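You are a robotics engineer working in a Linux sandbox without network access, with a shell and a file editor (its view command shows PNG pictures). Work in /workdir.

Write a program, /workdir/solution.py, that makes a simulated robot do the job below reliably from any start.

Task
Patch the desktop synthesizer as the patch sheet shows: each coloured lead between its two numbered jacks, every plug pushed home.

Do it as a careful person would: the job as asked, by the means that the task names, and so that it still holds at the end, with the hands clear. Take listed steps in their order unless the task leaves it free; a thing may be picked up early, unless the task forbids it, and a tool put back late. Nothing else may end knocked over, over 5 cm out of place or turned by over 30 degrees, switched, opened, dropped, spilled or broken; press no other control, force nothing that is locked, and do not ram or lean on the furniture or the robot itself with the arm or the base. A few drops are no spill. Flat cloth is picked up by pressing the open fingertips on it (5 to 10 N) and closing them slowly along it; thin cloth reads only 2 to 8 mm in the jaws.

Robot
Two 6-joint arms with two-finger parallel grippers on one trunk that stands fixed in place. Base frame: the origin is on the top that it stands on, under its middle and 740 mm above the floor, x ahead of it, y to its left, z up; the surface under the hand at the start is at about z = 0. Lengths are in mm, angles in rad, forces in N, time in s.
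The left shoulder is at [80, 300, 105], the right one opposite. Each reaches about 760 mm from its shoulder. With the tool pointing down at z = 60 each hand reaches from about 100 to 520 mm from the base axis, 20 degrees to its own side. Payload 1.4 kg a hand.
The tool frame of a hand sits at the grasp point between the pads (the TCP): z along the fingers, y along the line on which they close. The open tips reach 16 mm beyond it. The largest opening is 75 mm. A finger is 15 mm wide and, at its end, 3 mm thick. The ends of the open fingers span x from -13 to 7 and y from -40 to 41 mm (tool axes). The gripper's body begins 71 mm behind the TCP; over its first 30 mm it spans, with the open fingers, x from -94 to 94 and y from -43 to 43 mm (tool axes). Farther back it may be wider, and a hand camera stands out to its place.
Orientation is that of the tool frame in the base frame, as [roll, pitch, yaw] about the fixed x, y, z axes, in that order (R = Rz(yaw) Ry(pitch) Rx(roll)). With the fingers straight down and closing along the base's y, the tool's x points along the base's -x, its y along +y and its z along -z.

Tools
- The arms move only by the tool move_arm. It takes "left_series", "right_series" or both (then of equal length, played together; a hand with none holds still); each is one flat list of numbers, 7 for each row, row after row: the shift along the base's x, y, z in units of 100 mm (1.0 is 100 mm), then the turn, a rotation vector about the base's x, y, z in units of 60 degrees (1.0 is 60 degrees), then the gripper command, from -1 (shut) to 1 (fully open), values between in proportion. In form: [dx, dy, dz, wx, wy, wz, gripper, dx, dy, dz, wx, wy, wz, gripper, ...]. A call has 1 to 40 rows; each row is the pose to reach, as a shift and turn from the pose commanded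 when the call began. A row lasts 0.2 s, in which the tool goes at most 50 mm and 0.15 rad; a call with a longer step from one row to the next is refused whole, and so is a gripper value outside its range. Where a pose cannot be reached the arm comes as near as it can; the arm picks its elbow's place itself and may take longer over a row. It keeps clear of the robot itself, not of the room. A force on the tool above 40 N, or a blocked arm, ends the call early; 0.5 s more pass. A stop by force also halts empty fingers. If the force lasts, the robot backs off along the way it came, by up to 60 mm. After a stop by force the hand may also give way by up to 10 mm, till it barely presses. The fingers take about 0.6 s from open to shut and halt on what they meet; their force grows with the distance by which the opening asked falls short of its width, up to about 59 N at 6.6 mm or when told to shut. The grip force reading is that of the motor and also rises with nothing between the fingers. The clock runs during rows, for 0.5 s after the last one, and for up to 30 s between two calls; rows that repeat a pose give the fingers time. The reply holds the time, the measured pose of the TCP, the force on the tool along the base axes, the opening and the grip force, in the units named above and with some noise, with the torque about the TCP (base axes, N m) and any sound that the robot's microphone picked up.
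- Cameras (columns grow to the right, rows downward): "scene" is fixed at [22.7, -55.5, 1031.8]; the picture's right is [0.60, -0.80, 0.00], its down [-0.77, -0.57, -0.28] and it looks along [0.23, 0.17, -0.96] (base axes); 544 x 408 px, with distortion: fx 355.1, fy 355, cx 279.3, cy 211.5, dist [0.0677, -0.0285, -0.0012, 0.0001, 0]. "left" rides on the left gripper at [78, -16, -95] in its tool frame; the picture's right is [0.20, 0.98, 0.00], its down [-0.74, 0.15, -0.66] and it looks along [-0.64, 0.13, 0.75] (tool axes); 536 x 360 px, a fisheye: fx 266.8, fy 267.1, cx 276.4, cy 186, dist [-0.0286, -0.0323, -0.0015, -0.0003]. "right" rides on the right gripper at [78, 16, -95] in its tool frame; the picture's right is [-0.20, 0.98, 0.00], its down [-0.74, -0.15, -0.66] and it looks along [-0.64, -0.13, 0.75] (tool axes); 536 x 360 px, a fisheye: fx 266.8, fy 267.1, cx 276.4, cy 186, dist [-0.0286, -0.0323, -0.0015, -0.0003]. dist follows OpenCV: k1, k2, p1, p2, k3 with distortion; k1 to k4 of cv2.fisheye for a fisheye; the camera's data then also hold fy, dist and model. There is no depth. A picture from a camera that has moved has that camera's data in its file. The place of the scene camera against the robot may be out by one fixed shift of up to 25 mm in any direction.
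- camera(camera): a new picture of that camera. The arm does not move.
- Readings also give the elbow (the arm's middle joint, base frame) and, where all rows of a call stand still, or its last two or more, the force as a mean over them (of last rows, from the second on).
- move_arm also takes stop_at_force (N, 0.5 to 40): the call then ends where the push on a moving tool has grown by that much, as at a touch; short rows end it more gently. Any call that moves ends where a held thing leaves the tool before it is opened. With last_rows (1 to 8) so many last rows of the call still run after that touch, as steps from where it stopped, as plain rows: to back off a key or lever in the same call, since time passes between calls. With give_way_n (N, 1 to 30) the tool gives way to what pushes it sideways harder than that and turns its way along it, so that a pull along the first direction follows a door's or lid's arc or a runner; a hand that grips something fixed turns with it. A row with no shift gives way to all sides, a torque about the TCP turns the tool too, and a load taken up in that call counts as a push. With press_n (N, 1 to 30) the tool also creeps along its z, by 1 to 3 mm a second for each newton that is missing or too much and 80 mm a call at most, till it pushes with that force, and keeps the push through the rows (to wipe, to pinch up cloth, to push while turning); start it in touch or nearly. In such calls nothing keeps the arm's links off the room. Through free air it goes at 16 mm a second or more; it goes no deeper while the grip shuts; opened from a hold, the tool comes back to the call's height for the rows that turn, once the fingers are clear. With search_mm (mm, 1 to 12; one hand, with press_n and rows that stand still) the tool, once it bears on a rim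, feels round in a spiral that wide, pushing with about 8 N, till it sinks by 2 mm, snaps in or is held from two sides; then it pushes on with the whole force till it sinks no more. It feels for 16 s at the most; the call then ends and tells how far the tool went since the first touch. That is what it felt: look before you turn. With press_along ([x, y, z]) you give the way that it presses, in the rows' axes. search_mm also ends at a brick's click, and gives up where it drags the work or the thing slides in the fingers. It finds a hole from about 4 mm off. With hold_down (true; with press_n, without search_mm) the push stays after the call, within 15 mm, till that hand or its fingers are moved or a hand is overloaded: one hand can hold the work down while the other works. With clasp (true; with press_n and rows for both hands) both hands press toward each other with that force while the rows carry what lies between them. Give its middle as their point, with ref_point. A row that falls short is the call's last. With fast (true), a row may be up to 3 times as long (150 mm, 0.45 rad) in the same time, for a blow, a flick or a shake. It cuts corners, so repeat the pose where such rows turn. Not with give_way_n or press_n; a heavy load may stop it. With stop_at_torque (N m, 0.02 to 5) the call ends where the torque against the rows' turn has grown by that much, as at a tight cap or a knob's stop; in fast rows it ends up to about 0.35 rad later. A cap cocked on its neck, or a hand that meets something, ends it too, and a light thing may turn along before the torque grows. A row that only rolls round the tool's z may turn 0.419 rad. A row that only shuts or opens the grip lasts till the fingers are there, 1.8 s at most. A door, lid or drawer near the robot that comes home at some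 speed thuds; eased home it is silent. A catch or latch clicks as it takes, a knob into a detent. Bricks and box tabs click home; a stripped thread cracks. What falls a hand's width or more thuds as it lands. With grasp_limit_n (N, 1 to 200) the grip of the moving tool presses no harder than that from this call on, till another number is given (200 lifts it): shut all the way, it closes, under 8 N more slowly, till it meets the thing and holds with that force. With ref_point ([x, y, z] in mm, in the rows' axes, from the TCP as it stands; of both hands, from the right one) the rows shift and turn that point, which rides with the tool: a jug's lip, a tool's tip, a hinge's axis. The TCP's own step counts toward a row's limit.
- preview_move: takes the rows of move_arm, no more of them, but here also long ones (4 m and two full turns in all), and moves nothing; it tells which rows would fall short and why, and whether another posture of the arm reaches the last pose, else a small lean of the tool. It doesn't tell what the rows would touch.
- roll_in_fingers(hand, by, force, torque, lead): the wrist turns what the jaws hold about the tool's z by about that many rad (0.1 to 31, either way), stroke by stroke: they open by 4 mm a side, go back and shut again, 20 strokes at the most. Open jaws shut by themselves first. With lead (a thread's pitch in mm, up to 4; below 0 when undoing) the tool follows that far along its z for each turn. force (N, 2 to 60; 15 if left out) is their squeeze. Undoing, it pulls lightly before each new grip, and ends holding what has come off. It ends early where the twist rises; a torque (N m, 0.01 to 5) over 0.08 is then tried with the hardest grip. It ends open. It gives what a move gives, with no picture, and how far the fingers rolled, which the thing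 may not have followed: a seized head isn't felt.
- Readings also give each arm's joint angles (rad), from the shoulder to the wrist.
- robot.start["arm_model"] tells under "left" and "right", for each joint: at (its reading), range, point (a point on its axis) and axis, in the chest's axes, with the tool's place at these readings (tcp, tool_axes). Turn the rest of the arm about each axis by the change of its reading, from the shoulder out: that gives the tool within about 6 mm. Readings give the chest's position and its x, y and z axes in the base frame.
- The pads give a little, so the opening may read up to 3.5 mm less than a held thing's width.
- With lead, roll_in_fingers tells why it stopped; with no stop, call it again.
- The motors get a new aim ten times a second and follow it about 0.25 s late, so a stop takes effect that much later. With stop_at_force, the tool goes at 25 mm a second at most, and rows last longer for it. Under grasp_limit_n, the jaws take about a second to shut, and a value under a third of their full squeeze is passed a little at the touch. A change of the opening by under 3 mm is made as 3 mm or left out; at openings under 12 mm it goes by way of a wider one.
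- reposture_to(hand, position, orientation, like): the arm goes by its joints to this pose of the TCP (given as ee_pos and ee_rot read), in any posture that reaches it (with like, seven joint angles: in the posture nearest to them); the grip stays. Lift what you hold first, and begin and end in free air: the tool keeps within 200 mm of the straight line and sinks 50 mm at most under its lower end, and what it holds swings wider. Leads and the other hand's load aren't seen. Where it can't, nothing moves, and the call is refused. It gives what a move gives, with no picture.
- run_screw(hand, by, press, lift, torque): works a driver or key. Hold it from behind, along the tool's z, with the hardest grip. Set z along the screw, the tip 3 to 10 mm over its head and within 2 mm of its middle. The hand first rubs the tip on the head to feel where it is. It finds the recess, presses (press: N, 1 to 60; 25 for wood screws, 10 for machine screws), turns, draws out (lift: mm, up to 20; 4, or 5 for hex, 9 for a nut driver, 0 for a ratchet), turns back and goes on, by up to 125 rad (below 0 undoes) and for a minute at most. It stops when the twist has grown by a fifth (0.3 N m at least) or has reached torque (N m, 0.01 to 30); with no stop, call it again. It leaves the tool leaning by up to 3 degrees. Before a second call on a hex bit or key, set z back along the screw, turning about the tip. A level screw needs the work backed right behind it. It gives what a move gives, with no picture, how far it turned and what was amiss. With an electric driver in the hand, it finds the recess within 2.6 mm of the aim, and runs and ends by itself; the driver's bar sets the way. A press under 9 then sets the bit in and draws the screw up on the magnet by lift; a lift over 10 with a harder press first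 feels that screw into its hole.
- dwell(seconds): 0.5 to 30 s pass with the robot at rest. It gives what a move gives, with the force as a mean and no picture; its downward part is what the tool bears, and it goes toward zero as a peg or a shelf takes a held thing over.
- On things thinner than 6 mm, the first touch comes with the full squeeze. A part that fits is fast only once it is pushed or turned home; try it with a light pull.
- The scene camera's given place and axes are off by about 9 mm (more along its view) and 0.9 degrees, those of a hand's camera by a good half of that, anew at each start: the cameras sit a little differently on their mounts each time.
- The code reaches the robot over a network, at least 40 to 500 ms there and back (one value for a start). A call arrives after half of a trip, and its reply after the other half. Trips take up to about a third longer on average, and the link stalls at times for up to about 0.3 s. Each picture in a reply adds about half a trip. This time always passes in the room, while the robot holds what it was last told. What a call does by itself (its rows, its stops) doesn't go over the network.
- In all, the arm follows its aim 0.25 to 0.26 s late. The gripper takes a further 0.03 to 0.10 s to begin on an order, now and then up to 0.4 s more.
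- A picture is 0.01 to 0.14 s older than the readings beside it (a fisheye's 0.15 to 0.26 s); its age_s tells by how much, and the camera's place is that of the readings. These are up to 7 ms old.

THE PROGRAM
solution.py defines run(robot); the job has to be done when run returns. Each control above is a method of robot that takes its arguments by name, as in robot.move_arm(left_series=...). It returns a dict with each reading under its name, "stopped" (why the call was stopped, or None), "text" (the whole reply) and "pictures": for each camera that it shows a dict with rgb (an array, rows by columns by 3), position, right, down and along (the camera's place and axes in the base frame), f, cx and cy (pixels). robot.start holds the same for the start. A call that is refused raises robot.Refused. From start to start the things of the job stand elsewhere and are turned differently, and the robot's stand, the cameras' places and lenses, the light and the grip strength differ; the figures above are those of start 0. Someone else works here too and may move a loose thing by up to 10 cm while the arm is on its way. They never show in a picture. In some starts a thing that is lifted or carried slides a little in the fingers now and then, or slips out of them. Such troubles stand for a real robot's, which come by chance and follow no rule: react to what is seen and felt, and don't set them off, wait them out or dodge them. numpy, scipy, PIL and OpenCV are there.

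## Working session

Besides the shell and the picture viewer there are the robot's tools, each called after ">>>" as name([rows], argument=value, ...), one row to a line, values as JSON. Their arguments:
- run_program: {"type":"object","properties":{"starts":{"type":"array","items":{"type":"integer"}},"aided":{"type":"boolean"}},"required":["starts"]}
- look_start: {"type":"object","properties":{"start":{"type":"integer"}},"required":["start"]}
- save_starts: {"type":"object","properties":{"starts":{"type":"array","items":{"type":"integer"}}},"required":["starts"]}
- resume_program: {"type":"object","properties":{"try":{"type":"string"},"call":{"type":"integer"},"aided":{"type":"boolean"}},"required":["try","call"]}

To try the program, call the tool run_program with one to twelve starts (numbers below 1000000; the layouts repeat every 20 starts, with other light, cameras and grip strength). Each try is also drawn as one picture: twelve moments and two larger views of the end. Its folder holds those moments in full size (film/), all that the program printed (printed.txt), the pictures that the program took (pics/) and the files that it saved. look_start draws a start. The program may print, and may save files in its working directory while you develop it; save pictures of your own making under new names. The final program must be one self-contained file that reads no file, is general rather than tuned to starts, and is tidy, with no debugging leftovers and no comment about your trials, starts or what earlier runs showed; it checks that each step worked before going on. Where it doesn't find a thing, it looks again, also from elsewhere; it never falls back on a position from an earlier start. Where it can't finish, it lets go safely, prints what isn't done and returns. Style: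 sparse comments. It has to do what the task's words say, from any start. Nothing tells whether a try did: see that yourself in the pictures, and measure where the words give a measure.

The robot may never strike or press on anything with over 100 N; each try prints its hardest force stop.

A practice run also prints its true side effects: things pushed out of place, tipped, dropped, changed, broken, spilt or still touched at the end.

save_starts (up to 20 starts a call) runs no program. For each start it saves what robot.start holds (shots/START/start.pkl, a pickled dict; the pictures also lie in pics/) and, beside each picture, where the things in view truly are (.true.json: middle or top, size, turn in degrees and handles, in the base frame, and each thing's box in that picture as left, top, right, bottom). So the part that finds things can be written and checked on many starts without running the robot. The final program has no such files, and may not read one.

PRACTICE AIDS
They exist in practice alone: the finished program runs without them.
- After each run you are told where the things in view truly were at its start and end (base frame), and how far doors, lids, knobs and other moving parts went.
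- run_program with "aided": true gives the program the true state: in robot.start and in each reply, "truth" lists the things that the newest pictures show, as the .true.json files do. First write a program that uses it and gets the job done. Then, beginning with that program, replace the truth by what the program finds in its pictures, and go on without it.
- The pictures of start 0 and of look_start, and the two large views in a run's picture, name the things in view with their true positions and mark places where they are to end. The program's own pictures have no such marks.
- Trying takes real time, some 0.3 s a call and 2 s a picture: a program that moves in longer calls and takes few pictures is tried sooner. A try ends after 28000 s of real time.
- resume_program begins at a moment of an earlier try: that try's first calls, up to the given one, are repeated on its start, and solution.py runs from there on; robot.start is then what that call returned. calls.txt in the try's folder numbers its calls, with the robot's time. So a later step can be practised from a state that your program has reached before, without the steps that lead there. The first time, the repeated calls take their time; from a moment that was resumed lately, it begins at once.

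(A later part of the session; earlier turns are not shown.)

```bash
cd /workdir && cat p3_job.py | sed -n 1,420p
```

```text
def aimed(point, yaw, tilt, distance):
    """The tool pointing at `point` from `distance` away."""
    rotation = pointing(yaw, tilt)
    return frame(rotation, point - distance * rotation[:, 2])


def placed(rotation, part, point):
    """The tool turned by `rotation`, with its point `part` at `point`."""
    return frame(rotation, point - rotation @ part)


def slanted(angle, reach, grip=PAD):
    """A plug in the fingers at this angle to them, with its barrel's face this far from the point `grip`."""
    axis = np.array([np.sin(angle), 0, np.cos(angle)])
    return Plug(grip + reach * axis, axis)


def upright(panel, yaw, tilt):
    """Like `pointing`, but reckoned from the panel's normal as the camera sees it."""
    return turn(np.cross(UP, panel[:3, 2])) @ pointing(yaw, tilt)


def facing(pose):
    """The heading of a hand whose fingers point more or less down."""
    return heading(pose[:3, 1]) - 90 * DEG


def hand_shell(arm, opening):
    """Points on the outside of the fingers and of the camera, in the tool's frame."""
    points = [[78 + x, y - 16 * arm.outward, z] for x in (-15, 0, 15) for y in (-15, 0, 15) for z in (-92, -125)]
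    for up in np.arange(0, 91, 6):
        thickness = min(35, max(3 + 0.2 * up, 0.5 * up - 4.5))
        for x in np.arange(7, -min(94, 8 + 0.95 * up) - 1, -7.5):
            points += [[x, side * (opening / 2 + thickness), 16 - up] for side in (-1, 1)]
    return np.array(points)


def over_panel(points):
    """Whether points in the panel's frame lie within its outline."""
    return (points[..., 0] > FRONT) & (points[..., 0] < BACK) & (np.abs(points[..., 1]) < CHEEK)


class Load:
    """A plug in the fingers, in the tool's frame."""

    def __init__(self, arm, colour, guess):
        self.arm, self.colour, self.guess, self.plug = arm, colour, guess, guess
        self.views, self.distance = [], None

    @property
    def slant(self):
        return np.arctan2(self.plug.axis[0], self.plug.axis[2])

    @property
    def reach(self):
        return (self.plug.front - PAD) @ self.plug.axis

    @property
    def grip(self):
        return self.plug.at(-self.reach)

    @property
    def ball(self):
        """The middle of the pin's round end.  A touch tells its distance from the camera better than sight."""
        ball, eye = self.plug.at(PIN - PIN_RADIUS), self.arm.mount[:3, 3]
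        return ball if self.distance is None else eye + self.distance * unit(ball - eye)

    def touched(self, distance):
        """Take the tip's distance from the camera, as a touch has told it."""
        self.distance = distance
        axis = unit(self.ball - self.grip)
        self.guess = self.plug = Plug(self.ball - (PIN - PIN_RADIUS) * axis, axis)
        dbg.log('   touched slant', float(self.slant / DEG), 'reach', float(self.reach))  #D
        if not (-10 * DEG < self.slant < 86 * DEG and 4 < self.reach < 36):
            raise Setback('the plug sits badly in the fingers')

    def see(self, view):
        """Refine the plug's pose, or find it anew if it has moved in the fingers.  Returns how well it shows."""
        if not 10 < self.arm.width < 16:
            raise Setback('the plug slipped out')
        view, across = view.placed(self.arm.mount), np.array([0, 1.0, 0])

        def trust(plug, doubt):
            return plug_scores([view], plug.front[None], plug.axis[None], self.colour, HELD, 1.5, doubt)[1][0]

        if trust(self.plug, 0) > 0.6 * trust(self.plug, 1):
            self.views = self.views[-2:] + [view]
            self.plug = fit_plug(self.views, self.guess, across, [3, 1, 1.2, 1.2, 1.2], self.colour, HELD)
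        if trust(self.plug, 1) < 0.75:
            guesses = [self.plug] + [slanted(angle * DEG, 19) for angle in (20, 50, 80, 110)]
            fits = [fit_plug([view], guess, across, [5, 1.2, 3, 9, 2], self.colour, HELD) for guess in guesses]
            best = max(fits, key=lambda plug: plug.score + 0.15 * (plug is fits[0]))
            dbg.log('   moved?', float(trust(self.plug, 1)), [round(float(plug.score), 2) for plug in fits])  #D
            if best.score > max(trust(self.plug, 0.9) + 0.2, 0.7):
                self.guess, self.plug, self.views, self.distance = best, best, [view], None
        dbg.log('   held', 'slant', float(self.slant / DEG), 'side', float(self.plug.axis[1] / DEG), 'reach', float(self.reach), 'grip', self.grip, 'clear', float(trust(self.plug, 0)), 'trust', float(trust(self.plug, 1)))  #D
        return trust(self.plug, 0.9)


class Patcher:
    OPENING, LIGHT_GRIP = 26.0, 2.5

    def __init__(self, robot):
        self.robot, readings = robot, dict(robot.start)
        self.arms = [Arm(robot, side, readings) for side in ('left', 'right')]
        self.panel = Panel()
        self.patch, self.home = None, set()
        self.busy, self.load = None, None
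        self.idle, self.spots, self.phantoms = {}, {}, []

    # Getting to know the desk

    def overview(self, arm):
        """A view in which the panel is found beyond doubt, and what `Panel.search` made of it."""
        for x, y in ((275, 90), (275, 180), (250, 0), (330, 60), (220, 120), (330, 200)):
            point = np.array([x, arm.outward * y, PANEL_HEIGHT])
            arm.move(aimed(point, -arm.outward * 20 * DEG, (25 if self.home else 15) * DEG, 150 if self.home else 135))
            view = arm.look('find')
            result = self.panel.search(view)
            if result:
                rings = result[1][result[1] < len(JACKS)]
                if len(rings) >= 10 and {0, 7} <= set(rings % 8) or self.panel.numbers_agree(view, result[0]) >= 4:
                    return view, result
        raise Setback('the synthesizer is not in sight')

    def survey(self, arm):
        """Calibrate an arm on the panel.  Returns whether enough views agreed."""
        arm.opening, side = 75, arm.outward
        view, result = self.overview(arm)
        views, results, mount = [view], [result], arm.given_mount
        guess = frame(turn([0, 0, heading(result[0][:3, 0])]), np.r_[result[0][:2, 3], PANEL_HEIGHT])

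        def fit(tips=None):
            sightings = [(self.panel.places(found), pixels) for _, found, pixels in results]
            return calibrate(arm, views, sightings, guess, mount, tips)

        fit()
        for y, yaw, tilt, distance in ((70, 0, 10, 90), (120, -40, 5, 80), (80, -65, 25, 90), (20, -30, 38, 90),
                                       (120, 25, 20, 80), (140, -10, -8, 50)):
            goal = aimed(into(arm.panel, [0, side * y, 0]), side * yaw * DEG, tilt * DEG, distance)
            if arm.solve(goal) is not None and arm.move(goal):
                view = arm.look('cal')
                result = self.panel.search(view, arm.panel)
                if result:
                    views.append(view)
                    results.append(result)
                    fit()
        tips = fingertip_pixels(views, mount)
        dbg.mark(views[-1], tips if tips is not None else np.zeros((0, 2)), (255, 0, 255), pix=True)  #D
        if fit(tips) > 1.0 or len(views) < 4:
            return False
        arm.white = arm.white * paper_tint(views, arm.panel)
        if len(self.panel.marks) == len(JACKS):
            tracked = [(view, self.panel.track(view, arm.panel)) for view in views]
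            self.panel.learn(*zip(*[(view, result[0]) for view, result in tracked if result]))
        return True

    def read_patch(self, arm):
        for yaw, tilt, distance in ((-20, 62, 170), (-35, 68, 140), (-8, 55, 190), (-25, 72, 110)):
            goal = aimed(into(arm.panel, [BACK + 150, 0, 110]), arm.outward * yaw * DEG, tilt * DEG, distance)
            if self.patch is None and arm.solve(goal) is not None and arm.move(goal):
                self.patch = read_sheet(arm.look('sheet'), arm.panel)
        dbg.log('patch', self.patch)  #D

    def locate(self, arm, view, least=4):
        """The panel's pose in this view, or None; the arm's own idea of it follows."""
        result = self.panel.track(view, arm.panel, least=least)
        if result:
            self.adopt(arm, result)
        return result and result[0]

    def adopt(self, arm, result):
        pose, middle = result[0], self.panel.places(result[1]).mean(0)
        arm.panel = placed(turn([0, 0, heading(pose[:3, 0])]), middle, into(pose, middle))

    def relocate(self, arm):
        arm.rise(170)
        self.adopt(arm, self.overview(arm)[1])

    def sight(self, arm, panel, tag):
        """A new view from close to the last one, and the panel's pose as far as this view corrects it."""
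        view = arm.look(tag)
        result = self.panel.track(view, panel, slack=0.6, least=1)
        return view, result[0] if result else panel

    def overlook(self, arm, x, y):
        """A pose from which the camera looks down on this place, given in the panel's frame."""
        point = into(arm.panel, [x, y, MAT + BARREL_RADIUS])
        distances = (135, 145, 150, 150) if abs(y) > CHEEK + 50 else (175, 175, 190, 200)
        for tilt, distance in zip((3, 12, 25, 38), distances):
            for share in (0, 0.6, 1) if x > FRONT - 40 else (1, 0.6, 0):
                goal = aimed(point, share * arm.bearing(point), tilt * DEG, distance)
                if arm.solve(goal) is not None:
                    return goal
        return None

    def park(self, arm):
        arm.opening = self.OPENING
        goal = self.overlook(arm, -45, arm.outward * (370 if self.home else 300))
        if goal is not None:
            self.travel(arm, goal)

    def before_panel(self, arm, y, height):
        """A list with a pose in front of the panel, where no leads stand; empty if the arm cannot take it."""
        for x in (FRONT - 30, FRONT - 10, FRONT + 10):
            point = into(arm.panel, [x, y, 80])
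            pose = arm.raised(frame(pointing(0.3 * arm.bearing(point), 10 * DEG), point), height - 80)
            if arm.reaches(pose):
                return [pose]
        return []

    def travel(self, arm, goal):
        """With the empty hand to `goal`; to and from the panel by way of its front corner, above the cords."""
        here, there = out_of(arm.panel, [arm.pose[:3, 3], goal[:3, 3]])[:, 1]
        crossing = self.home and (abs(here) < CHEEK) != (abs(there) < CHEEK)
        return arm.move(*self.before_panel(arm, arm.outward * (CHEEK + 25), 170) if crossing else [], goal)

    def sort_leads(self):
        """Pairs of an arm and a colour that lies on its side.

        Leads for the back row come first, since the cords of front plugs arch over it; then by arm and nearness.
        """
        found = {}
        for arm in self.arms:
            view = arm.look('mat')
            for colour in self.patch:
                plugs = [plug for plug in self.loose_plugs(arm, view, colour) if plug.middle[2] < PANEL_HEIGHT - 10][:2]
                if plugs:
                    distance = np.mean([abs(out_of(arm.panel, plug.middle)[1]) for plug in plugs])
                    found.setdefault(colour, []).append((sum(plug.score for plug in plugs), distance, arm, plugs))
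        leads = []
        for colour, jacks in self.patch.items():
            nearer = self.arms[int(sum(JACKS[jack][1] for jack in jacks) < 0)]
            sightings = found.get(colour, [(0, np.inf, nearer, [])])
            _, distance, arm, self.idle[colour] = max(sightings, key=lambda sighting: sighting[0])
            leads.append((-sum(JACKS[jack][0] > 0 for jack in jacks), arm.side, distance, colour, arm))
        dbg.log('leads', [(int(min(d, 999)), c, a.side) for _, _, d, c, a in sorted(leads)])  #D
        return [(arm, colour) for *_, colour, arm in sorted(leads)]

    def room(self, arm, points, plug_height=45):
        """How far these points keep from the synthesizer, its knobs and the plugs that stand in it."""
        boxes = [([FRONT, -CHEEK, -80], [BACK, CHEEK, 0]), ([58, -160, 0], [80, 160, 18])]
        boxes += [(JACKS[jack] - [7, 7, 0], JACKS[jack] + [7, 7, plug_height]) for jack in self.panel.filled]
        low, high = np.array(boxes, float).transpose(1, 0, 2)
        local = out_of(arm.panel, points)[:, None]
        beyond = np.maximum(low - local, local - high)
        return np.min(np.linalg.norm(np.maximum(beyond, 0), axis=-1) + np.minimum(beyond.max(-1), 0))

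    # Finding and picking up a plug

    def anchors(self, colour, but=None):
        """The jacks in which this lead already stands."""
        return [jack for jack in self.patch[colour] if jack in self.panel.filled and jack != but]

    def ground(self, arm, points):
        """Height of the mats beside the synthesizer, or of the desk before it."""
        return np.where(np.abs(out_of(arm.panel, points)[..., 1]) > CHEEK, PANEL_HEIGHT + MAT, 0)

    def loose_plugs(self, arm, view, colour):
        def floor(points):
            raised = view.eye + (points - view.eye) * (view.eye[2] - PANEL_HEIGHT - 7) / (view.eye[2] - points[..., 2:])
            grazing = np.linalg.norm((points - view.eye)[..., :2], axis=-1) > 1.5 * (view.eye[2] - points[..., 2])
            useless = grazing | (out_of(arm.panel, points)[..., 0] > BACK + 100)
            heights = np.where(over_panel(out_of(arm.panel, raised)), PANEL_HEIGHT, self.ground(arm, points))
            return np.where(useless, np.nan, heights)

        known = [into(arm.panel, JACKS[jack] + BARREL / 2 * UP) for jack in self.panel.filled] + self.phantoms
        plugs = []
        for plug in spot_plugs(view, colour, floor):
            on_panel, sight = over_panel(out_of(arm.panel, plug.middle)), unit(plug.middle - view.eye)
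            taken = any(np.linalg.norm(np.cross(place - view.eye, sight)) < 11 for place in known)
            if plug.score > 0.45: dbg.log('   plug', colour, out_of(arm.panel, plug.middle), int(heading(-plug.axis) / DEG), int(-plug.axis[2] / DEG), float(plug.score), 'taken' * taken)  #D
            if plug.score > (0.86 if on_panel else 0.7) and not taken:
                plugs.append((on_panel, plug))
        return [plug for _, plug in sorted(plugs, key=lambda pair: pair[0])]

    def find(self, arm, colour):
        """A loose plug and the eye that saw it; of two, the one nearer the synthesizer."""
        arm.opening, wanted, seen = self.OPENING, 2 - len(self.anchors(colour)), []
        places = [(-45, 300), (-5, 320), (-30, 400), (-70, 200), (-125, 160), (-110, -10), (-30, 90), (60, 300),
                  (-20, -110)]
        for index, (x, y) in enumerate(places):
            goal = self.overlook(arm, x, arm.outward * y)
            if goal is None or not self.travel(arm, goal):
                continue
            view = arm.look('seek')
            if self.locate(arm, view) is None and index == 0:
                self.relocate(arm)
                self.park(arm)
                view = arm.look('seek')
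            seen += [(view.eye, plug) for plug in self.loose_plugs(arm, view, colour)[:wanted]]
            if seen:
                best = min((plug for _, plug in seen), key=lambda plug: (plug.middle[2] > PANEL_HEIGHT, -plug.score))
                alike = [(eye, plug) for eye, plug in seen
                         if abs(plug.middle[2] - best.middle[2]) < 20 and plug.score > best.score - 0.2]
                # A finger may hide one of two plugs from the first place.
                if index or len(alike) == wanted:
                    return min(alike, key=lambda pair: abs(out_of(arm.panel, pair[1].middle)[1]) - 20 * pair[1].score)
        raise Missing('its plug was not found')

    def grasp_pose(self, arm, plug, back):
        """A pose that takes the plug at a handy slant, and the way out of it.

        It keeps clear of the synthesizer, and the sloping backs of the fingers keep off the plugs of other leads.
        """
        yaw, dip, shell = heading(-plug.axis), -np.arcsin(plug.axis[2]), hand_shell(arm, self.OPENING)
        backs = shell[(shell[:, 0] < -18) & (shell[:, 2] > -30)]
        barrels = [other.at(np.linspace(0, -BARREL, 5)) for plugs in self.idle.values() for other in plugs]
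        barrels, options = np.reshape(barrels, (-1, 1, 3)), []
        for tilt in np.arange(-25, 31, 4) * DEG:
            slant = (tilt - dip) / DEG + 90
            for roll in np.arange(-36, 37, 4):
                rolled = turn(roll * DEG * plug.axis)
                pose = placed(rolled @ pointing(yaw, tilt), PAD, plug.at(-back))
                gap = np.linalg.norm(into(pose, backs) - barrels, axis=-1).min(initial=np.inf) - BARREL_RADIUS
                squeeze = max(0, 6 - self.room(arm, into(pose, shell)), 5 - gap)
                cost = ((slant - 60) / 14) ** 2 + (max(0, slant - 70) / 5) ** 2 + (roll / 13) ** 2 + (squeeze / 2) ** 2
                options.append((cost, pose, rolled @ UP))
                dbg.LAST[id(pose)] = slant, roll, squeeze  #D
        for _, pose, out in sorted(options, key=lambda option: option[0])[:120]:
            if arm.reaches(shifted(pose, 38 * out), pose):
                dbg.log('   grasp', np.array(dbg.LAST[id(pose)]))  #D
                return pose, out
        raise Setback('its plug lies out of reach')

    def refind(self, arm, colour, plug, floor):
        """A closer look at a plug that was seen before.  Returns the view and the plug."""
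        view = arm.look('near')
        seen = fit_plug([view], plug, np.cross(UP, plug.axis), [4, 4, 5, 5, 5], colour, floor=floor)
        if seen.score < 0.75:
            others = self.loose_plugs(arm, view, colour)
            others = [other for other in others if np.linalg.norm(other.middle - plug.middle) < 45]
            seen = max([seen] + others, key=lambda other: other.score)
        return view, seen

    def side_step(self, arm, near, plug):
        """A pose beside `near` that shows the plug's dip and keeps well away from the synthesizer; or None."""
        y, aside = out_of(arm.panel, plug.middle)[1], unit(np.cross(UP, plug.axis))
        aside *= np.sign(aside @ arm.panel[:3, :3] @ [-0.4, np.sign(y * (CHEEK + 130 - abs(y))), 0])
        for shift in (75, -75, 50, -50):
            pose = arm.raised(shifted(near, shift * aside), 22)
            if self.room(arm, into(pose, hand_shell(arm, self.OPENING)), 110) > 22 and arm.reaches(pose):
                return pose
        return None

    def approach(self, arm, colour, eye, plug, back):
        """Come close above a plug, with a look from aside on the way to see how it dips.  Returns its pose."""
        place = out_of(arm.panel, plug.middle)
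        floor = PANEL_HEIGHT if over_panel(place) and place[2] > 0 else self.ground(arm, plug.middle)
        grasp, out = self.grasp_pose(arm, plug, back)
        near, sightings = shifted(grasp, 38 * out), [(eye, plug)]
        beside = self.side_step(arm, near, plug)
        dbg.log('   beside', None if beside is None else out_of(arm.panel, beside[:3, 3]))  #D
        if beside is not None and arm.move(beside):
            view, seen = self.refind(arm, colour, plug, floor)
            if seen.score > 0.75:
                sightings, plug = [(view.eye, seen)], seen
        arm.go(near)
        view, seen = self.refind(arm, colour, plug, floor)
        if seen.score < 0.55:
            self.phantoms.append(plug.middle)
            raise Setback('its plug is not where it seemed')
        axis = common_axis([pair for pair in sightings if pair[1].axis @ seen.axis > 0.8] + [(view.eye, seen)])
        dbg.log('   near', seen.middle, int(heading(-axis) / DEG), int(-axis[2] / DEG), float(seen.score), int(-seen.axis[2] / DEG))  #D
        # Once the other end stands in its jack, the cord tips the plug onto its pin.
        dip = -np.arcsin(axis[2])
        dip = max(dip + 2 * DEG, 0) if self.anchors(colour) else dip * (dip > 6.5 * DEG)
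        axis = np.cos(dip) * level(heading(axis)) - np.sin(dip) * UP
        self.locate(arm, view)
        return Plug(rested(view.eye, seen.middle[None], axis[None], floor)[0] + BARREL / 2 * axis, axis)

    def pick(self, arm, colour, back):
        """Take a plug `back` from its barrel's face."""
        self.idle.pop(colour, None)
        eye, plug = self.find(arm, colour)
        dbg.log('PICK', colour, dbg.JACK, out_of(arm.panel, plug.middle), int(heading(-plug.axis) / DEG), int(-plug.axis[2] / DEG))  #D
        plug = self.spots[colour] = self.approach(arm, colour, eye, plug, back)
        flat = plug.axis[2] > -np.sin(13 * DEG)
        grasp, out = self.grasp_pose(arm, plug, back)
        arm.go(shifted(grasp, 18 * out), straight=True, pace=15)
        arm.move(shifted(grasp, (-9 if flat else -5) * out), straight=True, pace=8, free=False)
        arm.grip(0, rows=4, grasp_limit_n=200)
        dbg.log('   shut', arm.pose[:3, 3] - grasp[:3, 3], arm.width)  #D
        if not 11.6 < arm.width < 15.5:
            raise Setback('the grasp missed')
        held = plug.moved(np.linalg.inv(arm.pose))
        grip = PAD - UP * (0 if flat else np.clip(PAD[2] - held.at(-back)[2], 0, 8))
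        slant = np.arctan2(held.axis[0], held.axis[2])
        self.load = Load(arm, colour, slanted(slant, (held.front - grip) @ held.axis, grip))
        arm.go(arm.raised(shifted(arm.pose, 15 * out), 25), straight=True, pace=25, free=False)
        if self.load.see(arm.look('held')) < 0.4:
            raise Setback('the fingers hold something else')

    def resting_pose(self, arm, load):
        """The hand with its plug lying near the synthesizer, the cord running straight out behind; or None."""
        anchors, spot = self.anchors(load.colour), self.spots[load.colour].moved(np.linalg.inv(arm.panel))
        (x, y, _), yaw = spot.middle, heading(-spot.axis)
        beside = x > FRONT - 50 or abs(y) > CHEEK
        if beside and anchors:
            y = arm.outward * max(arm.outward * JACKS[anchors[0]][1] + 190, CHEEK + 75)
            x, yaw = -55, heading(JACKS[anchors[0]] + [110, 0, 0] - [-55, y, 0])
        elif beside:
            x, y, yaw = np.clip(x, -60, 25), arm.outward * max(arm.outward * y, CHEEK + 75), 0.0
        place = into(arm.panel, [x, y, 0])
        for tilt, share in product(np.clip(load.slant - np.array([85, 70, 55]) * DEG, -28 * DEG, None), (1, 0.6, 0)):
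            rotation = pointing(heading(arm.panel[:3, 0]) + share * yaw, tilt)
            lowest = min((rotation @ load.ball)[2] - PIN_RADIUS, (rotation @ load.grip)[2] - BARREL_RADIUS)
            rest = frame(rotation, np.r_[place[:2], self.ground(arm, place) - lowest])
            if arm.solve(rest) is not None and arm.solve(shifted(rest, 30 * UP)) is not None:
                return rest
        return None

    def let_go(self, arm):
        """Lay a held plug down again, and lift the open hand clear."""
        load, self.load = self.load, None
        with suppress(Setback):
            rest = self.resting_pose(arm, load) if load is not None and 10 < arm.width < 16 else None
            if rest is not None:
                arm.rise(160)
                arm.go(arm.raised(rest, 120), shifted(rest, 30 * UP), pace=25)
```

```bash
cd /workdir && cat p3_job.py | sed -n 420,905p
```

```text
                arm.go(arm.raised(rest, 120), shifted(rest, 30 * UP), pace=25)
                arm.move(rest, straight=True, pace=10, free=False)
        arm.grip(self.OPENING, grasp_limit_n=200)
        with suppress(Setback):
            arm.rise(150)

    # Plugging in

    def stance(self, arm, jack, ball, slant):
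        """A heading for the hand at this jack, its tilt when the tip lands and its tilt when the plug stands upright.

        The hand heads the way that the cord runs and stays well tilted, so that the cord need not wrap round it.
        """
        hole, shell = into(arm.panel, JACKS[jack]), hand_shell(arm, 20)
        colour = next(colour for colour, jacks in self.patch.items() if jack in jacks)
        inward = any(0 < arm.outward * (JACKS[jack] - JACKS[other])[1] < 60 for other in self.anchors(colour, jack))
        best_yaw = arm.outward * (-24 if inward else 16) * DEG
        sight_line = np.linspace(arm.mount[:3, 3], ball, 16)[:-2]
        options = []
        for yaw in np.arange(-80, 81, 8) * DEG:
            for last in np.minimum(np.array([15, 22, 29, 36]), max(slant / DEG - 8, 8)) * DEG:
                push = placed(pointing(yaw, last), PAD, hole + 18 * UP)
                for first in np.clip(slant - np.array([28, 34, 22]) * DEG, last, 44 * DEG):
                    landing = placed(pointing(yaw, first), ball, hole)
                    room = min(self.room(arm, into(pose, shell)) for pose in (landing, push))
                    sight = self.room(arm, into(landing, sight_line), 80)
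                    cost = ((yaw - best_yaw) / (25 * DEG)) ** 2 + (max(0, 6 - room) / 2) ** 2
                    cost += (max(0, 7 - sight) / 6) ** 2 + abs(slant - 28 * DEG - first) / (12 * DEG)
                    cost += abs(last - 29 * DEG) / (8 * DEG)
                    options.append((cost, yaw, first, last, landing, push))
        for _, yaw, first, last, landing, push in sorted(options, key=lambda option: option[0]):
            poses = shifted(landing, 25 * UP), shifted(landing, -5 * UP), shifted(push, 35 * UP), shifted(push, -6 * UP)
            if arm.reaches(*poses, push=22, margin=5 * DEG):
                dbg.log('stance', np.degrees([yaw, first, last]), float(_))  #D
                return yaw, first, last
        raise Setback('the jack is out of reach')

    def touchdown(self, arm, q, ball, panel):
        """How far the shoulder must turn to bring the tip to the panel, where it lands, and the shoulder's lever."""
        drop = 0.0
        for _ in range(3):
            there = q + drop * np.eye(6)[1]
            point = into(arm.pose_at(there), ball)
            lever = -arm.chain.jacobian(there + arm.offsets, point)[:3, 1] @ panel[:3, 2]
            drop += (out_of(panel, point)[2] - PIN_RADIUS) / lever
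        return drop, out_of(panel, into(arm.pose_at(q + drop * np.eye(6)[1]), ball)), lever

    def lower(self, arm, ball, panel, beyond):
        """Lower the shoulder as far as would take the tip `beyond` the panel.  Returns its turn for one millimetre."""
        drop, _, lever = self.touchdown(arm, arm.q, ball, panel)
        shoulder = np.eye(6)[1] / lever
        arm.follow(list(arm.q + np.outer(np.linspace(0.3, 1, 4) * (drop * lever + beyond), shoulder)), free=False)
        return shoulder

    def line_up(self, arm, ball, panel, target):
        """Trim the wrist till lowering the shoulder alone would land the tip on the target."""
        trims = np.eye(6)[3:5] * 0.01
        for _ in range(7):
            landing = self.touchdown(arm, arm.q, ball, panel)[1]
            miss = (target - landing)[:2]
            if np.linalg.norm(miss) < 0.6:
                break
            effects = np.array([(self.touchdown(arm, arm.q + trim, ball, panel)[1] - landing)[:2] for trim in trims])
            goal = arm.q + np.clip(np.linalg.solve(effects.T, miss), -10, 10) @ trims
            arm.follow([goal], hold=0, free=False)
            short = (goal - arm.q)[3:5]
            arm.strain[3:5] = np.clip(arm.strain[3:5] + 0.6 * short, -4 * DEG, 4 * DEG)
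        dbg.log('   miss', miss, _, np.degrees(arm.strain[3:5]))  #D

    def way_out(self, arm):
        """A list with a pose to back out to, if the hand is low beside the cheek where loops may hang over it."""
        x, y, z = out_of(arm.panel, arm.pose[:3, 3])
        shift = arm.panel[:3, :3] @ [min(-40 - x, -35), np.sign(y) * (CHEEK + 112) - y, 0]
        for share in (1, 0.7, 0.4) if CHEEK < abs(y) < CHEEK + 110 and z < 50 else ():
            pose = arm.raised(shifted(arm.pose, share * shift), 8)
            if arm.reaches(pose):
                return [pose]
        return []

    def carry(self, arm, load, jack, goal, shell):
        """Bring the plug to `goal` from the front; a lead's second plug goes round in front of its first one."""
        here, there, lift = out_of(arm.panel, arm.pose[:3, 3])[1], JACKS[jack][1], 95 if self.home else 70
        passing = any(arm.outward * (JACKS[other][1] - there) >= 0 for other in self.panel.filled)
        stops = [JACKS[other][1] for other in self.anchors(load.colour, jack)]
        way = self.way_out(arm) if passing else []
        start = way[0] if way else arm.pose
        way.append(arm.raised(start, max(lift + (85 if passing and not stops else 55) - start[2, 3], 10)))
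        for y in [arm.outward * (CHEEK + 25)] + stops if stops else []:
            if (y - here) * (y - there) < 0:
                way += self.before_panel(arm, y, 120)
        low = goal
        for gap in (15, 30, 42, 55) if self.home else ():
            pose = shifted(goal, -gap * level(facing(goal)))
            if self.room(arm, into(pose, shell), 60) < 5 or not arm.reaches(arm.raised(pose, lift), pose):
                break
            low = pose
        dbg.log('   carry', len(way), float(np.linalg.norm(low[:3, 3] - goal[:3, 3])))  #D
        arm.go(*way, arm.raised(low, lift), shifted(low, 5 * UP), goal)

    def present(self, arm, load, jack):
        """Carry the plug to the jack and look at it against the blank panel beside it.  Returns the panel's pose."""
        for _ in range(3):
            slant = load.slant
            if not 10 * DEG < slant < 95 * DEG or load.reach < 8 or load.grip[2] > 15 or abs(load.grip[0]) > 8:
                break
            yaw, tilt, _ = self.stance(arm, jack, load.ball, slant)
            rotation, shell = pointing(yaw, tilt), np.vstack([hand_shell(arm, 14), load.plug.at(np.arange(-45, 30, 7))])
            sight, inward = unit(rotation @ (arm.mount[:3, 3] - load.ball)), -np.sign(JACKS[jack][1])
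            hover = JACKS[jack] + 16 * sight / sight[2] @ arm.panel[:3, :3]
            hover[0] = max(hover[0], FRONT + 29)
            poses = [placed(rotation, load.ball, into(arm.panel, hover + [0, y * inward, 0])) for y in (19, -19)]
            points = np.vstack([shell, np.linspace(arm.mount[:3, 3], load.ball, 16)[:-2]])
            show = max(poses, key=lambda pose: min(self.room(arm, into(shifted(pose, -10 * UP), points), 70), 8))
            self.carry(arm, load, jack, show, shell)
            view = arm.look('show')
            load.see(view)
            panel = self.locate(arm, view, least=2)
            if panel is None:
                self.relocate(arm)
            elif abs(load.slant - slant) < 15 * DEG:
                return panel
        raise Setback('the plug could not be brought to the jack')

    def gauge(self, arm, load, panel):
        """Touch the panel with the tip to learn just where in the hand it is.  Returns the panel's pose."""
        for beyond in (13, 22):
            self.lower(arm, load.ball, panel, beyond)
            if out_of(panel, into(arm.pose, load.ball))[2] > PIN_RADIUS + 5 - beyond:
                break
        view, panel = self.sight(arm, panel, 'gauge')
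        eye, ball = out_of(panel, [view.eye, into(arm.pose, load.ball)])
        dbg.log('   gauge', ball, beyond); dbg.mark(view, [into(arm.pose, load.ball)], (255, 0, 0))  #D
        load.touched((eye[2] - 2.6) / unit(eye - ball)[2])
        return panel

    def land(self, arm, load, jack, yaw, tilt, panel):
        """Set the pin's end into the jack's mouth.  Returns the panel's pose."""
        ahead, aside = level(yaw), level(yaw + 90 * DEG)
        target = 0.5 * ahead @ panel[:3, :3]
        for trial in range(5):
            hover = placed(pointing(yaw, tilt), load.ball, into(panel, JACKS[jack] + 10 * UP))
            lifted = shifted(arm.pose, (14 - out_of(panel, into(arm.pose, load.ball))[2]) * UP)
            arm.go(lifted, shifted(hover, 5 * UP), hover, straight=True, pace=12, free=False)
            view, panel = self.sight(arm, panel, 'hover')
            load.see(view)
            self.line_up(arm, load.ball, panel, JACKS[jack] + target)
            shoulder = self.lower(arm, load.ball, panel, 8)
            dbg.log('   touch', out_of(panel, into(arm.pose, load.ball)) - JACKS[jack], arm.force)  #D
            # Rubbing to and fro drops the tip from the rim into the mouth.
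            rubs = [(0, 0)] + [(2.3, 0)] * 2 + [(-2.3, 0)] * 2 + [(2.3, 1)] * 2 + [(-2.3, 1.5)] * 2 + [(0, 2), (0, 2.5)]
            ball = into(arm.pose, load.ball)
            arm.follow([arm.q + 1.5 * shoulder] * len(rubs), free=False,
                       loads=[(ball, side * aside - back * ahead - 3.5 * UP) for side, back in rubs])
            view, panel = self.sight(arm, panel, 'land')
            eye, ball = out_of(panel, [view.eye, into(arm.pose, load.ball)]) - JACKS[jack]
            sight = unit(ball - eye)
            miss = np.linalg.norm(np.cross(eye + 1.3 * UP, sight))
            dbg.log('landed', load.colour, jack, ball, 'across', eye - (eye @ sight) * sight, float(miss)); dbg.mark(view, [into(panel, JACKS[jack]), into(arm.pose, load.ball)], (255, 0, 0))  #D
            if miss < 2.6 and ball[2] < 0.12 * trial - 0.45:
                return panel
            distance = (eye[2] - 2.6) / -sight[2]
            if np.linalg.norm((eye + distance * sight)[:2]) > 3.5 and (miss > 3 or ball[2] > 0):
                load.touched(distance)
            target = np.clip(target - 0.5 * ball * [1, 1, 0], -4, 4)
        raise Setback("the pin did not find the jack's mouth")

    def swing_upright(self, arm, grip, jack, goal, lead, panel):
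        """With the tip in the jack's mouth, let the plug turn in a light grip while the hand turns to `goal`."""
        hole, normal, start = into(panel, JACKS[jack]), panel[:3, 2], arm.pose
        lever = into(start, grip) - hole
        arm.grip(0, rows=1, grasp_limit_n=self.LIGHT_GRIP)
        path, loads = [arm.q], []
        for part in np.linspace(0.1, 1, 10):
            way = unit((1 - part) * unit(lever) + part * normal)
            point = hole + np.linalg.norm(lever) * way
            rotation = turn(part * turn_vector(goal @ start[:3, :3].T)) @ start[:3, :3]
            path.append(arm.nearest(placed(rotation, grip, point), path[-1]))
            loads.append((point, lead - np.interp(part, [0.4, 1], [5.5, 3.2]) * way))
        arm.strain /= 2
        arm.follow(path[1:], free=False, loads=loads)

    def sink(self, arm, load, jack, lead, panel):
        """Steer the lightly held plug upright till it drops into the jack.

        Returns how proud it stands (None if it has come out) and the panel's pose.
        """
        yaw, tilt, stalls = facing(arm.pose), np.arccos(-arm.pose[2, 2]), 0
        ahead, aside = level(yaw), level(yaw + 90 * DEG)
        for step in range(7):
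            view, panel = self.sight(arm, panel, 'arc')
            hole, normal = into(panel, JACKS[jack]), panel[:3, 2]
            height = (into(arm.pose, load.grip) - hole) @ normal
            astray = into(arm.pose, load.grip) - hole - height * normal
            proud = standing_height(view, panel, jack, load.colour, height - load.reach + 3)
            dbg.log('   arc', np.array([astray @ ahead, astray @ aside, height]), 'proud', proud, 'lead', float(lead @ ahead))  #D
            lost = arm.width < 10 or abs(astray @ ahead - 2) > 22 or abs(astray @ aside) > 6
            if lost or proud is None or proud < height - 31:
                return None, panel
            stalls += proud < 26
            if proud < SUNK or step == 6 or stalls > 3:
                break
            eye = out_of(panel, view.eye) - JACKS[jack]
            lean = min(1.5 * (proud - 23.5) * np.hypot(*eye[:2]) / (eye[2] - proud), 20)
            # Tilting the hand along eases the turn that the plug has to make in the fingers.
            tilt = min(tilt + 0.7 * max(lean, 0) * DEG, 44 * DEG)
            if astray @ ahead < -6:
                lean = astray @ ahead + 2
            lead = lead - 0.09 * lean * ahead - 0.15 * (astray @ aside) * aside
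            lead = lead * min(1, 2.6 / np.linalg.norm(lead))
            drop, press = (4, 4) if proud < 26 else (1, 3)
            point = hole + (height - drop) * normal
            arm.follow([arm.nearest(placed(upright(panel, yaw, tilt), load.grip, point), arm.q)] * 3, free=False,
                       loads=[(point, lead + shake * aside - press * normal) for shake in (1, -1, 0)])
        return proud, panel

    def push(self, arm, grip, jack, panel, forces):
        """Grip firmly and push down the jack's axis, harder and harder, till the plug snaps home."""
        hole, normal, pad, start = into(panel, JACKS[jack]), panel[:3, 2], into(arm.pose, grip), arm.pose[:3, :3]
        excess = np.arccos(-start[2, 2]) - 34 * DEG
        steeper = [placed(turn(part * excess * start[:, 1]) @ start, grip, pad) for part in (0.4, 0.8, 1)]
        if excess > 3 * DEG and max(forces) > 20 and arm.solve(steeper[-1], 12 * DEG) is not None:
            path = [arm.nearest(pose, arm.q) for pose in steeper]
            arm.follow(path, free=False, hold=0, loads=[(pad, -2 * normal)] * len(path))
        arm.grip(0, rows=1, grasp_limit_n=30)
        rotation = arm.pose[:3, :3]
        for force in forces:
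            if arm.snapped or arm.width < 10 or arm.force[2] > 31:
                break
            pad = out_of(panel, into(arm.pose, grip)) - JACKS[jack]
            astray = pad * [1, 1, 0] * max(0, 1 - 5 / np.hypot(*pad[:2]))
            point = into(panel, JACKS[jack] + astray + max(pad[2] - 7, 8) * UP)
            wiggle = [3 * UP, 0, 0] if force < 20 else [2.5 * level(way * DEG) for way in (0, 90, 180, 270)] + [0]
            if not arm.follow([arm.nearest(placed(rotation, grip, point), arm.q)] * len(wiggle), free=False, hold=0,
                              loads=[(point, extra - force * normal) for extra in wiggle]):
                break
            dbg.log('   push', force, into(arm.pose, grip) - hole, arm.force)  #D
        arm.relax()

    def take_standing(self, arm, colour, jack, proud, panel, yaw, tilt):
        """Close the open fingers lightly on the top of a plug that stands in its jack."""
        barrel = into(panel, JACKS[jack] + (min(proud, 23) + 22) * UP) + 1.8 * max(proud - 23, 0) * level(yaw)
        arm.go(placed(pointing(yaw, tilt), PAD, barrel), straight=True, pace=12)
        arm.grip(0, rows=4, grasp_limit_n=self.LIGHT_GRIP)
        self.load = Load(arm, colour, slanted(tilt, 22))

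    def drive_home(self, arm, jack, lead, panel):
        """Bring a lightly held plug from the jack's mouth home.  Returns how proud it stands, or None."""
        arm.snapped, stood, colour = False, jack in self.panel.filled, self.load.colour
        for pushes in range(3):
            proud, panel = self.sink(arm, self.load, jack, lead, panel)
            # A new plug that seems deep in before any push has slid off the jack.
            if proud is None or proud < (-5 if stood or pushes else 13):
                return None
            if proud > 27 or (proud < SEATED and stood and pushes):
                return proud
            # Fingertips that reach below the barrel meet the panel before the plug is home.
            if pushes and proud < SUNK and out_of(panel, into(arm.pose, [7, 0, 16]))[2] < proud + 2:
                dbg.log('REGRIP', proud)  #D
                arm.grip(self.OPENING, grasp_limit_n=200)
                self.take_standing(arm, colour, jack, proud, panel, facing(arm.pose), np.arccos(-arm.pose[2, 2]))
            # A hard push would wedge a pin that is not yet in line with the bore.
            self.push(arm, self.load.grip, jack, panel, (7, 13, 18, 23, 28) if proud < SUNK else (7, 13, 17))
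            if arm.snapped:
                proud = standing_height(*self.sight(arm, panel, 'let'), jack, colour, 0)
                dbg.log('   seated', proud)  #D
                return proud if proud is not None and proud < 7 else 0
            arm.grip(0, rows=1, grasp_limit_n=self.LIGHT_GRIP)
        return max(proud, SEATED)

    def insert(self, arm, load, jack):
        """Returns how proud the plug stands in the jack, or None."""
        panel = self.gauge(arm, load, self.present(arm, load, jack))
        yaw, first, last = self.stance(arm, jack, load.ball, load.slant)
        panel = self.land(arm, load, jack, yaw, first, panel)
        self.swing_upright(arm, load.grip, jack, upright(panel, yaw, last), -level(yaw), panel)
        return self.drive_home(arm, jack, -level(yaw), panel)

    def press_again(self, arm, colour, jack):
        """Take a standing plug afresh near its top and push it.  Returns how proud it stands, or None."""
        yaw, _, tilt = self.stance(arm, jack, slanted(31 * DEG, 20).at(PIN), 31 * DEG)
        above = placed(pointing(yaw, tilt), PAD, into(arm.panel, JACKS[jack] + 62 * UP) - 22 * level(yaw))
        arm.opening, arm.snapped = self.OPENING, False
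        arm.rise(170)
        for pose in self.before_panel(arm, JACKS[jack][1], 150):
            self.travel(arm, pose)
        arm.go(arm.raised(shifted(above, -45 * level(yaw)), 45), above, pace=25)
        view = arm.look('proud')
        panel = self.locate(arm, view, least=2)
        if panel is None:
            self.relocate(arm)
            raise Setback('the synthesizer has moved')
        proud = standing_height(view, panel, jack, colour, 8)
        dbg.log('   again', proud)  #D
        if proud is None or proud < SEATED:
            return proud
        self.take_standing(arm, colour, jack, proud, panel, yaw, tilt)
        return self.drive_home(arm, jack, -0.3 * level(yaw), panel)

    def draw_out(self, arm):
        """Lift a plug that would not go in.  Returns whether it came along in the fingers."""
        arm.grip(0, rows=1, grasp_limit_n=200)
        start = arm.pose
        arm.move(shifted(start, 35 * UP), straight=True, pace=12, free=False)
        if arm.pose[2, 3] < start[2, 3] + 15 or arm.width < 10:
            arm.relax()
            return False
        self.load = Load(arm, self.load.colour, slanted(np.arccos(-start[2, 2]) + 5 * DEG, self.load.reach - 2))
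        return True

    def retreat(self, arm):
        """Lift the open hand off a plug and out to the front.  Where a cord has caught on it, slacken and turn."""
        start, back = arm.pose, -level(facing(arm.pose))
        out = self.before_panel(arm, out_of(arm.panel, start[:3, 3])[1], 160)
        arm.move(shifted(start, 30 * UP + 12 * back), straight=True, pace=25, free=False)
        for twist in np.array([0, 55, -55, 90, -90]) * DEG:
            turned = frame(pointing(facing(start) + twist, 15 * DEG), start[:3, 3]) if twist else start
            slack, high = arm.raised(shifted(turned, 25 * back), 55), arm.raised(shifted(turned, 45 * back), 95)
            if twist and not arm.reaches(slack, high):
                continue
            if twist:
                arm.move(slack, free=False)
            arm.move(high, straight=True, pace=25, free=False)
            if out and not arm.snagged:
                arm.move(*out, free=False)
            if not arm.snagged:
                return
            dbg.log('SNAG', int(twist / DEG), arm.force); arm.look('snag'); dbg.scene(self.robot, 'snag')  #D
            arm.move(arm.raised(shifted(start, 25 * back), 55), free=False)

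    def connect(self, arm, colour, jack, trial):
        """One try at a jack, from wherever the last one left off."""
        if self.load is None and jack in self.panel.filled:
            proud = self.press_again(arm, colour, jack)
        else:
            if self.load is None:
                self.pick(arm, colour, (20, 23, 17)[trial % 3])
            proud = self.insert(arm, self.load, jack)
        # A plug that stops just short of home has caught a cord under its barrel.
        wrong = proud is None or proud > SUNK or SEATED <= proud < 7
        if wrong and self.load and arm.width > 10 and self.draw_out(arm):
            self.panel.filled.pop(jack, None)
            dbg.say('SETBACK', colour, jack, 'the plug was drawn out')  #D
            print(f'Setback with the {colour} lead at jack {jack}: the plug would not go in')  #F
            return
        # A plug that the fingers slid off may well stand in the jack; the next try will look.
        if proud is None and jack in self.panel.filled:
            del self.panel.filled[jack]
        else:
            self.panel.filled[jack] = colour
        if proud is not None and proud < SEATED:
            self.home.add(jack)
        self.load = None
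        arm.grip(self.OPENING, grasp_limit_n=200)
        self.retreat(arm)
        dbg.log('IN', colour, jack, jack in self.home)  #D

    def turn_to(self, arm):
        """Make room for this arm."""
        if self.busy not in (None, arm):
            self.park(self.busy)
        self.busy = arm

    def persist(self, arm, colour, jack):
        """Try a jack till its plug is home; the other arm helps to look for a plug that this one cannot find."""
        self.phantoms, seekers = [], [arm, self.arms[arm.outward > 0]]
        dbg.JACK = jack  #D
        place = into(arm.panel, JACKS[jack])
        nearest = min(self.arms, key=lambda other: np.linalg.norm(place - other.chain.points[0]) - 100 * (other is arm))
        for trial in range(6):
            if dbg.over(): raise Setback('cap')  #D
            try:
                if self.load is None:
                    self.turn_to(nearest if jack in self.panel.filled else seekers[0])
                self.connect(self.busy, colour, jack, trial)
            except Exception as why:
                dbg.trace(why, Setback); dbg.say('SETBACK', colour, jack, why); dbg.scene(self.robot, 'setback')  #D
                print(f'Setback with the {colour} lead at jack {jack}: {why}')  #F
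                self.let_go(self.busy)
                if isinstance(why, Missing):
                    seekers.pop(0)
            if jack in self.home or not seekers:
                break
        if self.load is not None:
            self.let_go(self.busy)

    def plug_heights(self, arm, y):
        """From the front at `y`: how proud the plugs stand whose feet show, and which of the jacks seem empty."""
        for _ in range(2):
            if not any(self.travel(arm, pose) for pose in self.before_panel(arm, y, 150)):
                break
            view = arm.look('inspect')
            panel = self.locate(arm, view)
            if panel is None:
                self.relocate(arm)
                continue
            heights, empty, image = {}, set(), self.panel.flat(view, panel)[0]
            for jack, colour in self.panel.filled.items():
                if abs(JACKS[jack][1] - y) < 140:
                    low, high = (standing_height(view, panel, jack, colour, expected) for expected in (0, SUNK))
                    if low is not None and high is not None and abs(high - low) < 2:
                        heights[jack] = low
                    elif self.panel.match(image, JACKS[jack], self.panel.ring) > 0.86:
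                        empty.add(jack)
            return heights, empty
        return {}, set()

    def inspect(self):
        """Look at all plugs, and strike off those that may not be home after all."""
        seen = []
        for arm in self.arms[::self.busy.outward]:
            self.turn_to(arm)
            seen += [self.plug_heights(arm, arm.outward * y) for y in (150, 65)]
        dbg.log('INSPECT', {jack: [float(h[jack]) for h, _ in seen if jack in h] for jack in self.panel.filled}, [e for _, e in seen])  #D
        popped = any(arm.popped for arm in self.arms)
        for jack, colour in self.panel.filled.items():
            heights = [heights[jack] for heights, _ in seen if jack in heights]
            # From here the far row and the white plugs seem a little prouder than they are.
            limit = SEATED + (1.5 if JACKS[jack][0] > 0 or colour == 'white' else 0.5)
            if heights:
                doubtful = min(heights) > limit or (popped and max(heights) > 8)
            else:
                doubtful = popped or any(jack in empty for _, empty in seen)
            if doubtful:
                self.home.discard(jack)
        for arm in self.arms:
            arm.popped = False

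    def missing(self, colour):
        return [jack for jack in self.patch[colour] if jack not in self.home]

    def patch_lead(self, arm, colour):
        """Plug in the nearer end first, or the front one where the lead runs askew; so the loop leans backward."""
        first, second = (JACKS[jack] for jack in self.patch[colour])
        skew = first[1] != second[1]
        for jack in sorted(self.missing(colour), key=lambda jack: skew * JACKS[jack][0] - arm.outward * JACKS[jack][1]):
            self.persist(arm, colour, jack)
        dbg.scene(self.robot, colour)  #D

    def work(self):
        for arm in self.arms:
            arm.move(aimed(np.array([275, arm.outward * 320, 20]), 0, 10 * DEG, 150))
        for arm in self.arms:
            if not any(self.survey(arm) for _ in range(3)):
                raise Setback('the views of the panel do not agree')
            self.read_patch(arm)
            self.park(arm)
        if self.patch is None:
            raise Setback('the patch sheet could not be read')
        leads, rounds = self.sort_leads(), dict.fromkeys(self.patch, 0)

        def due():
            return [(arm, colour) for arm, colour in leads if self.missing(colour) and rounds[colour] < 3]

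        while due():
            arm, colour = due()[0]
            rounds[colour] += 1
            self.patch_lead(arm, colour)
            if not due() or any(arm.popped for arm in self.arms):
                with suppress(Setback):
                    self.inspect()

    def clear_hands(self):
        if self.load is not None:
            self.let_go(self.busy)
        if self.busy is not None:
            with suppress(Setback):
                self.park(self.busy)
        for arm in self.arms:
            with suppress(Setback):
                arm.rise(230)
        dbg.scene(self.robot, 'end')  #D


def run(robot):
    patcher = Patcher(robot)
    try:
        patcher.work()
    except (Setback, robot.Refused) as why:
        print('Not done:', why)
    finally:
        patcher.clear_hands()
    for colour in patcher.patch or ():
        for jack in patcher.missing(colour):
            print(f'Not done: the {colour} lead is not home in jack {jack}')
```

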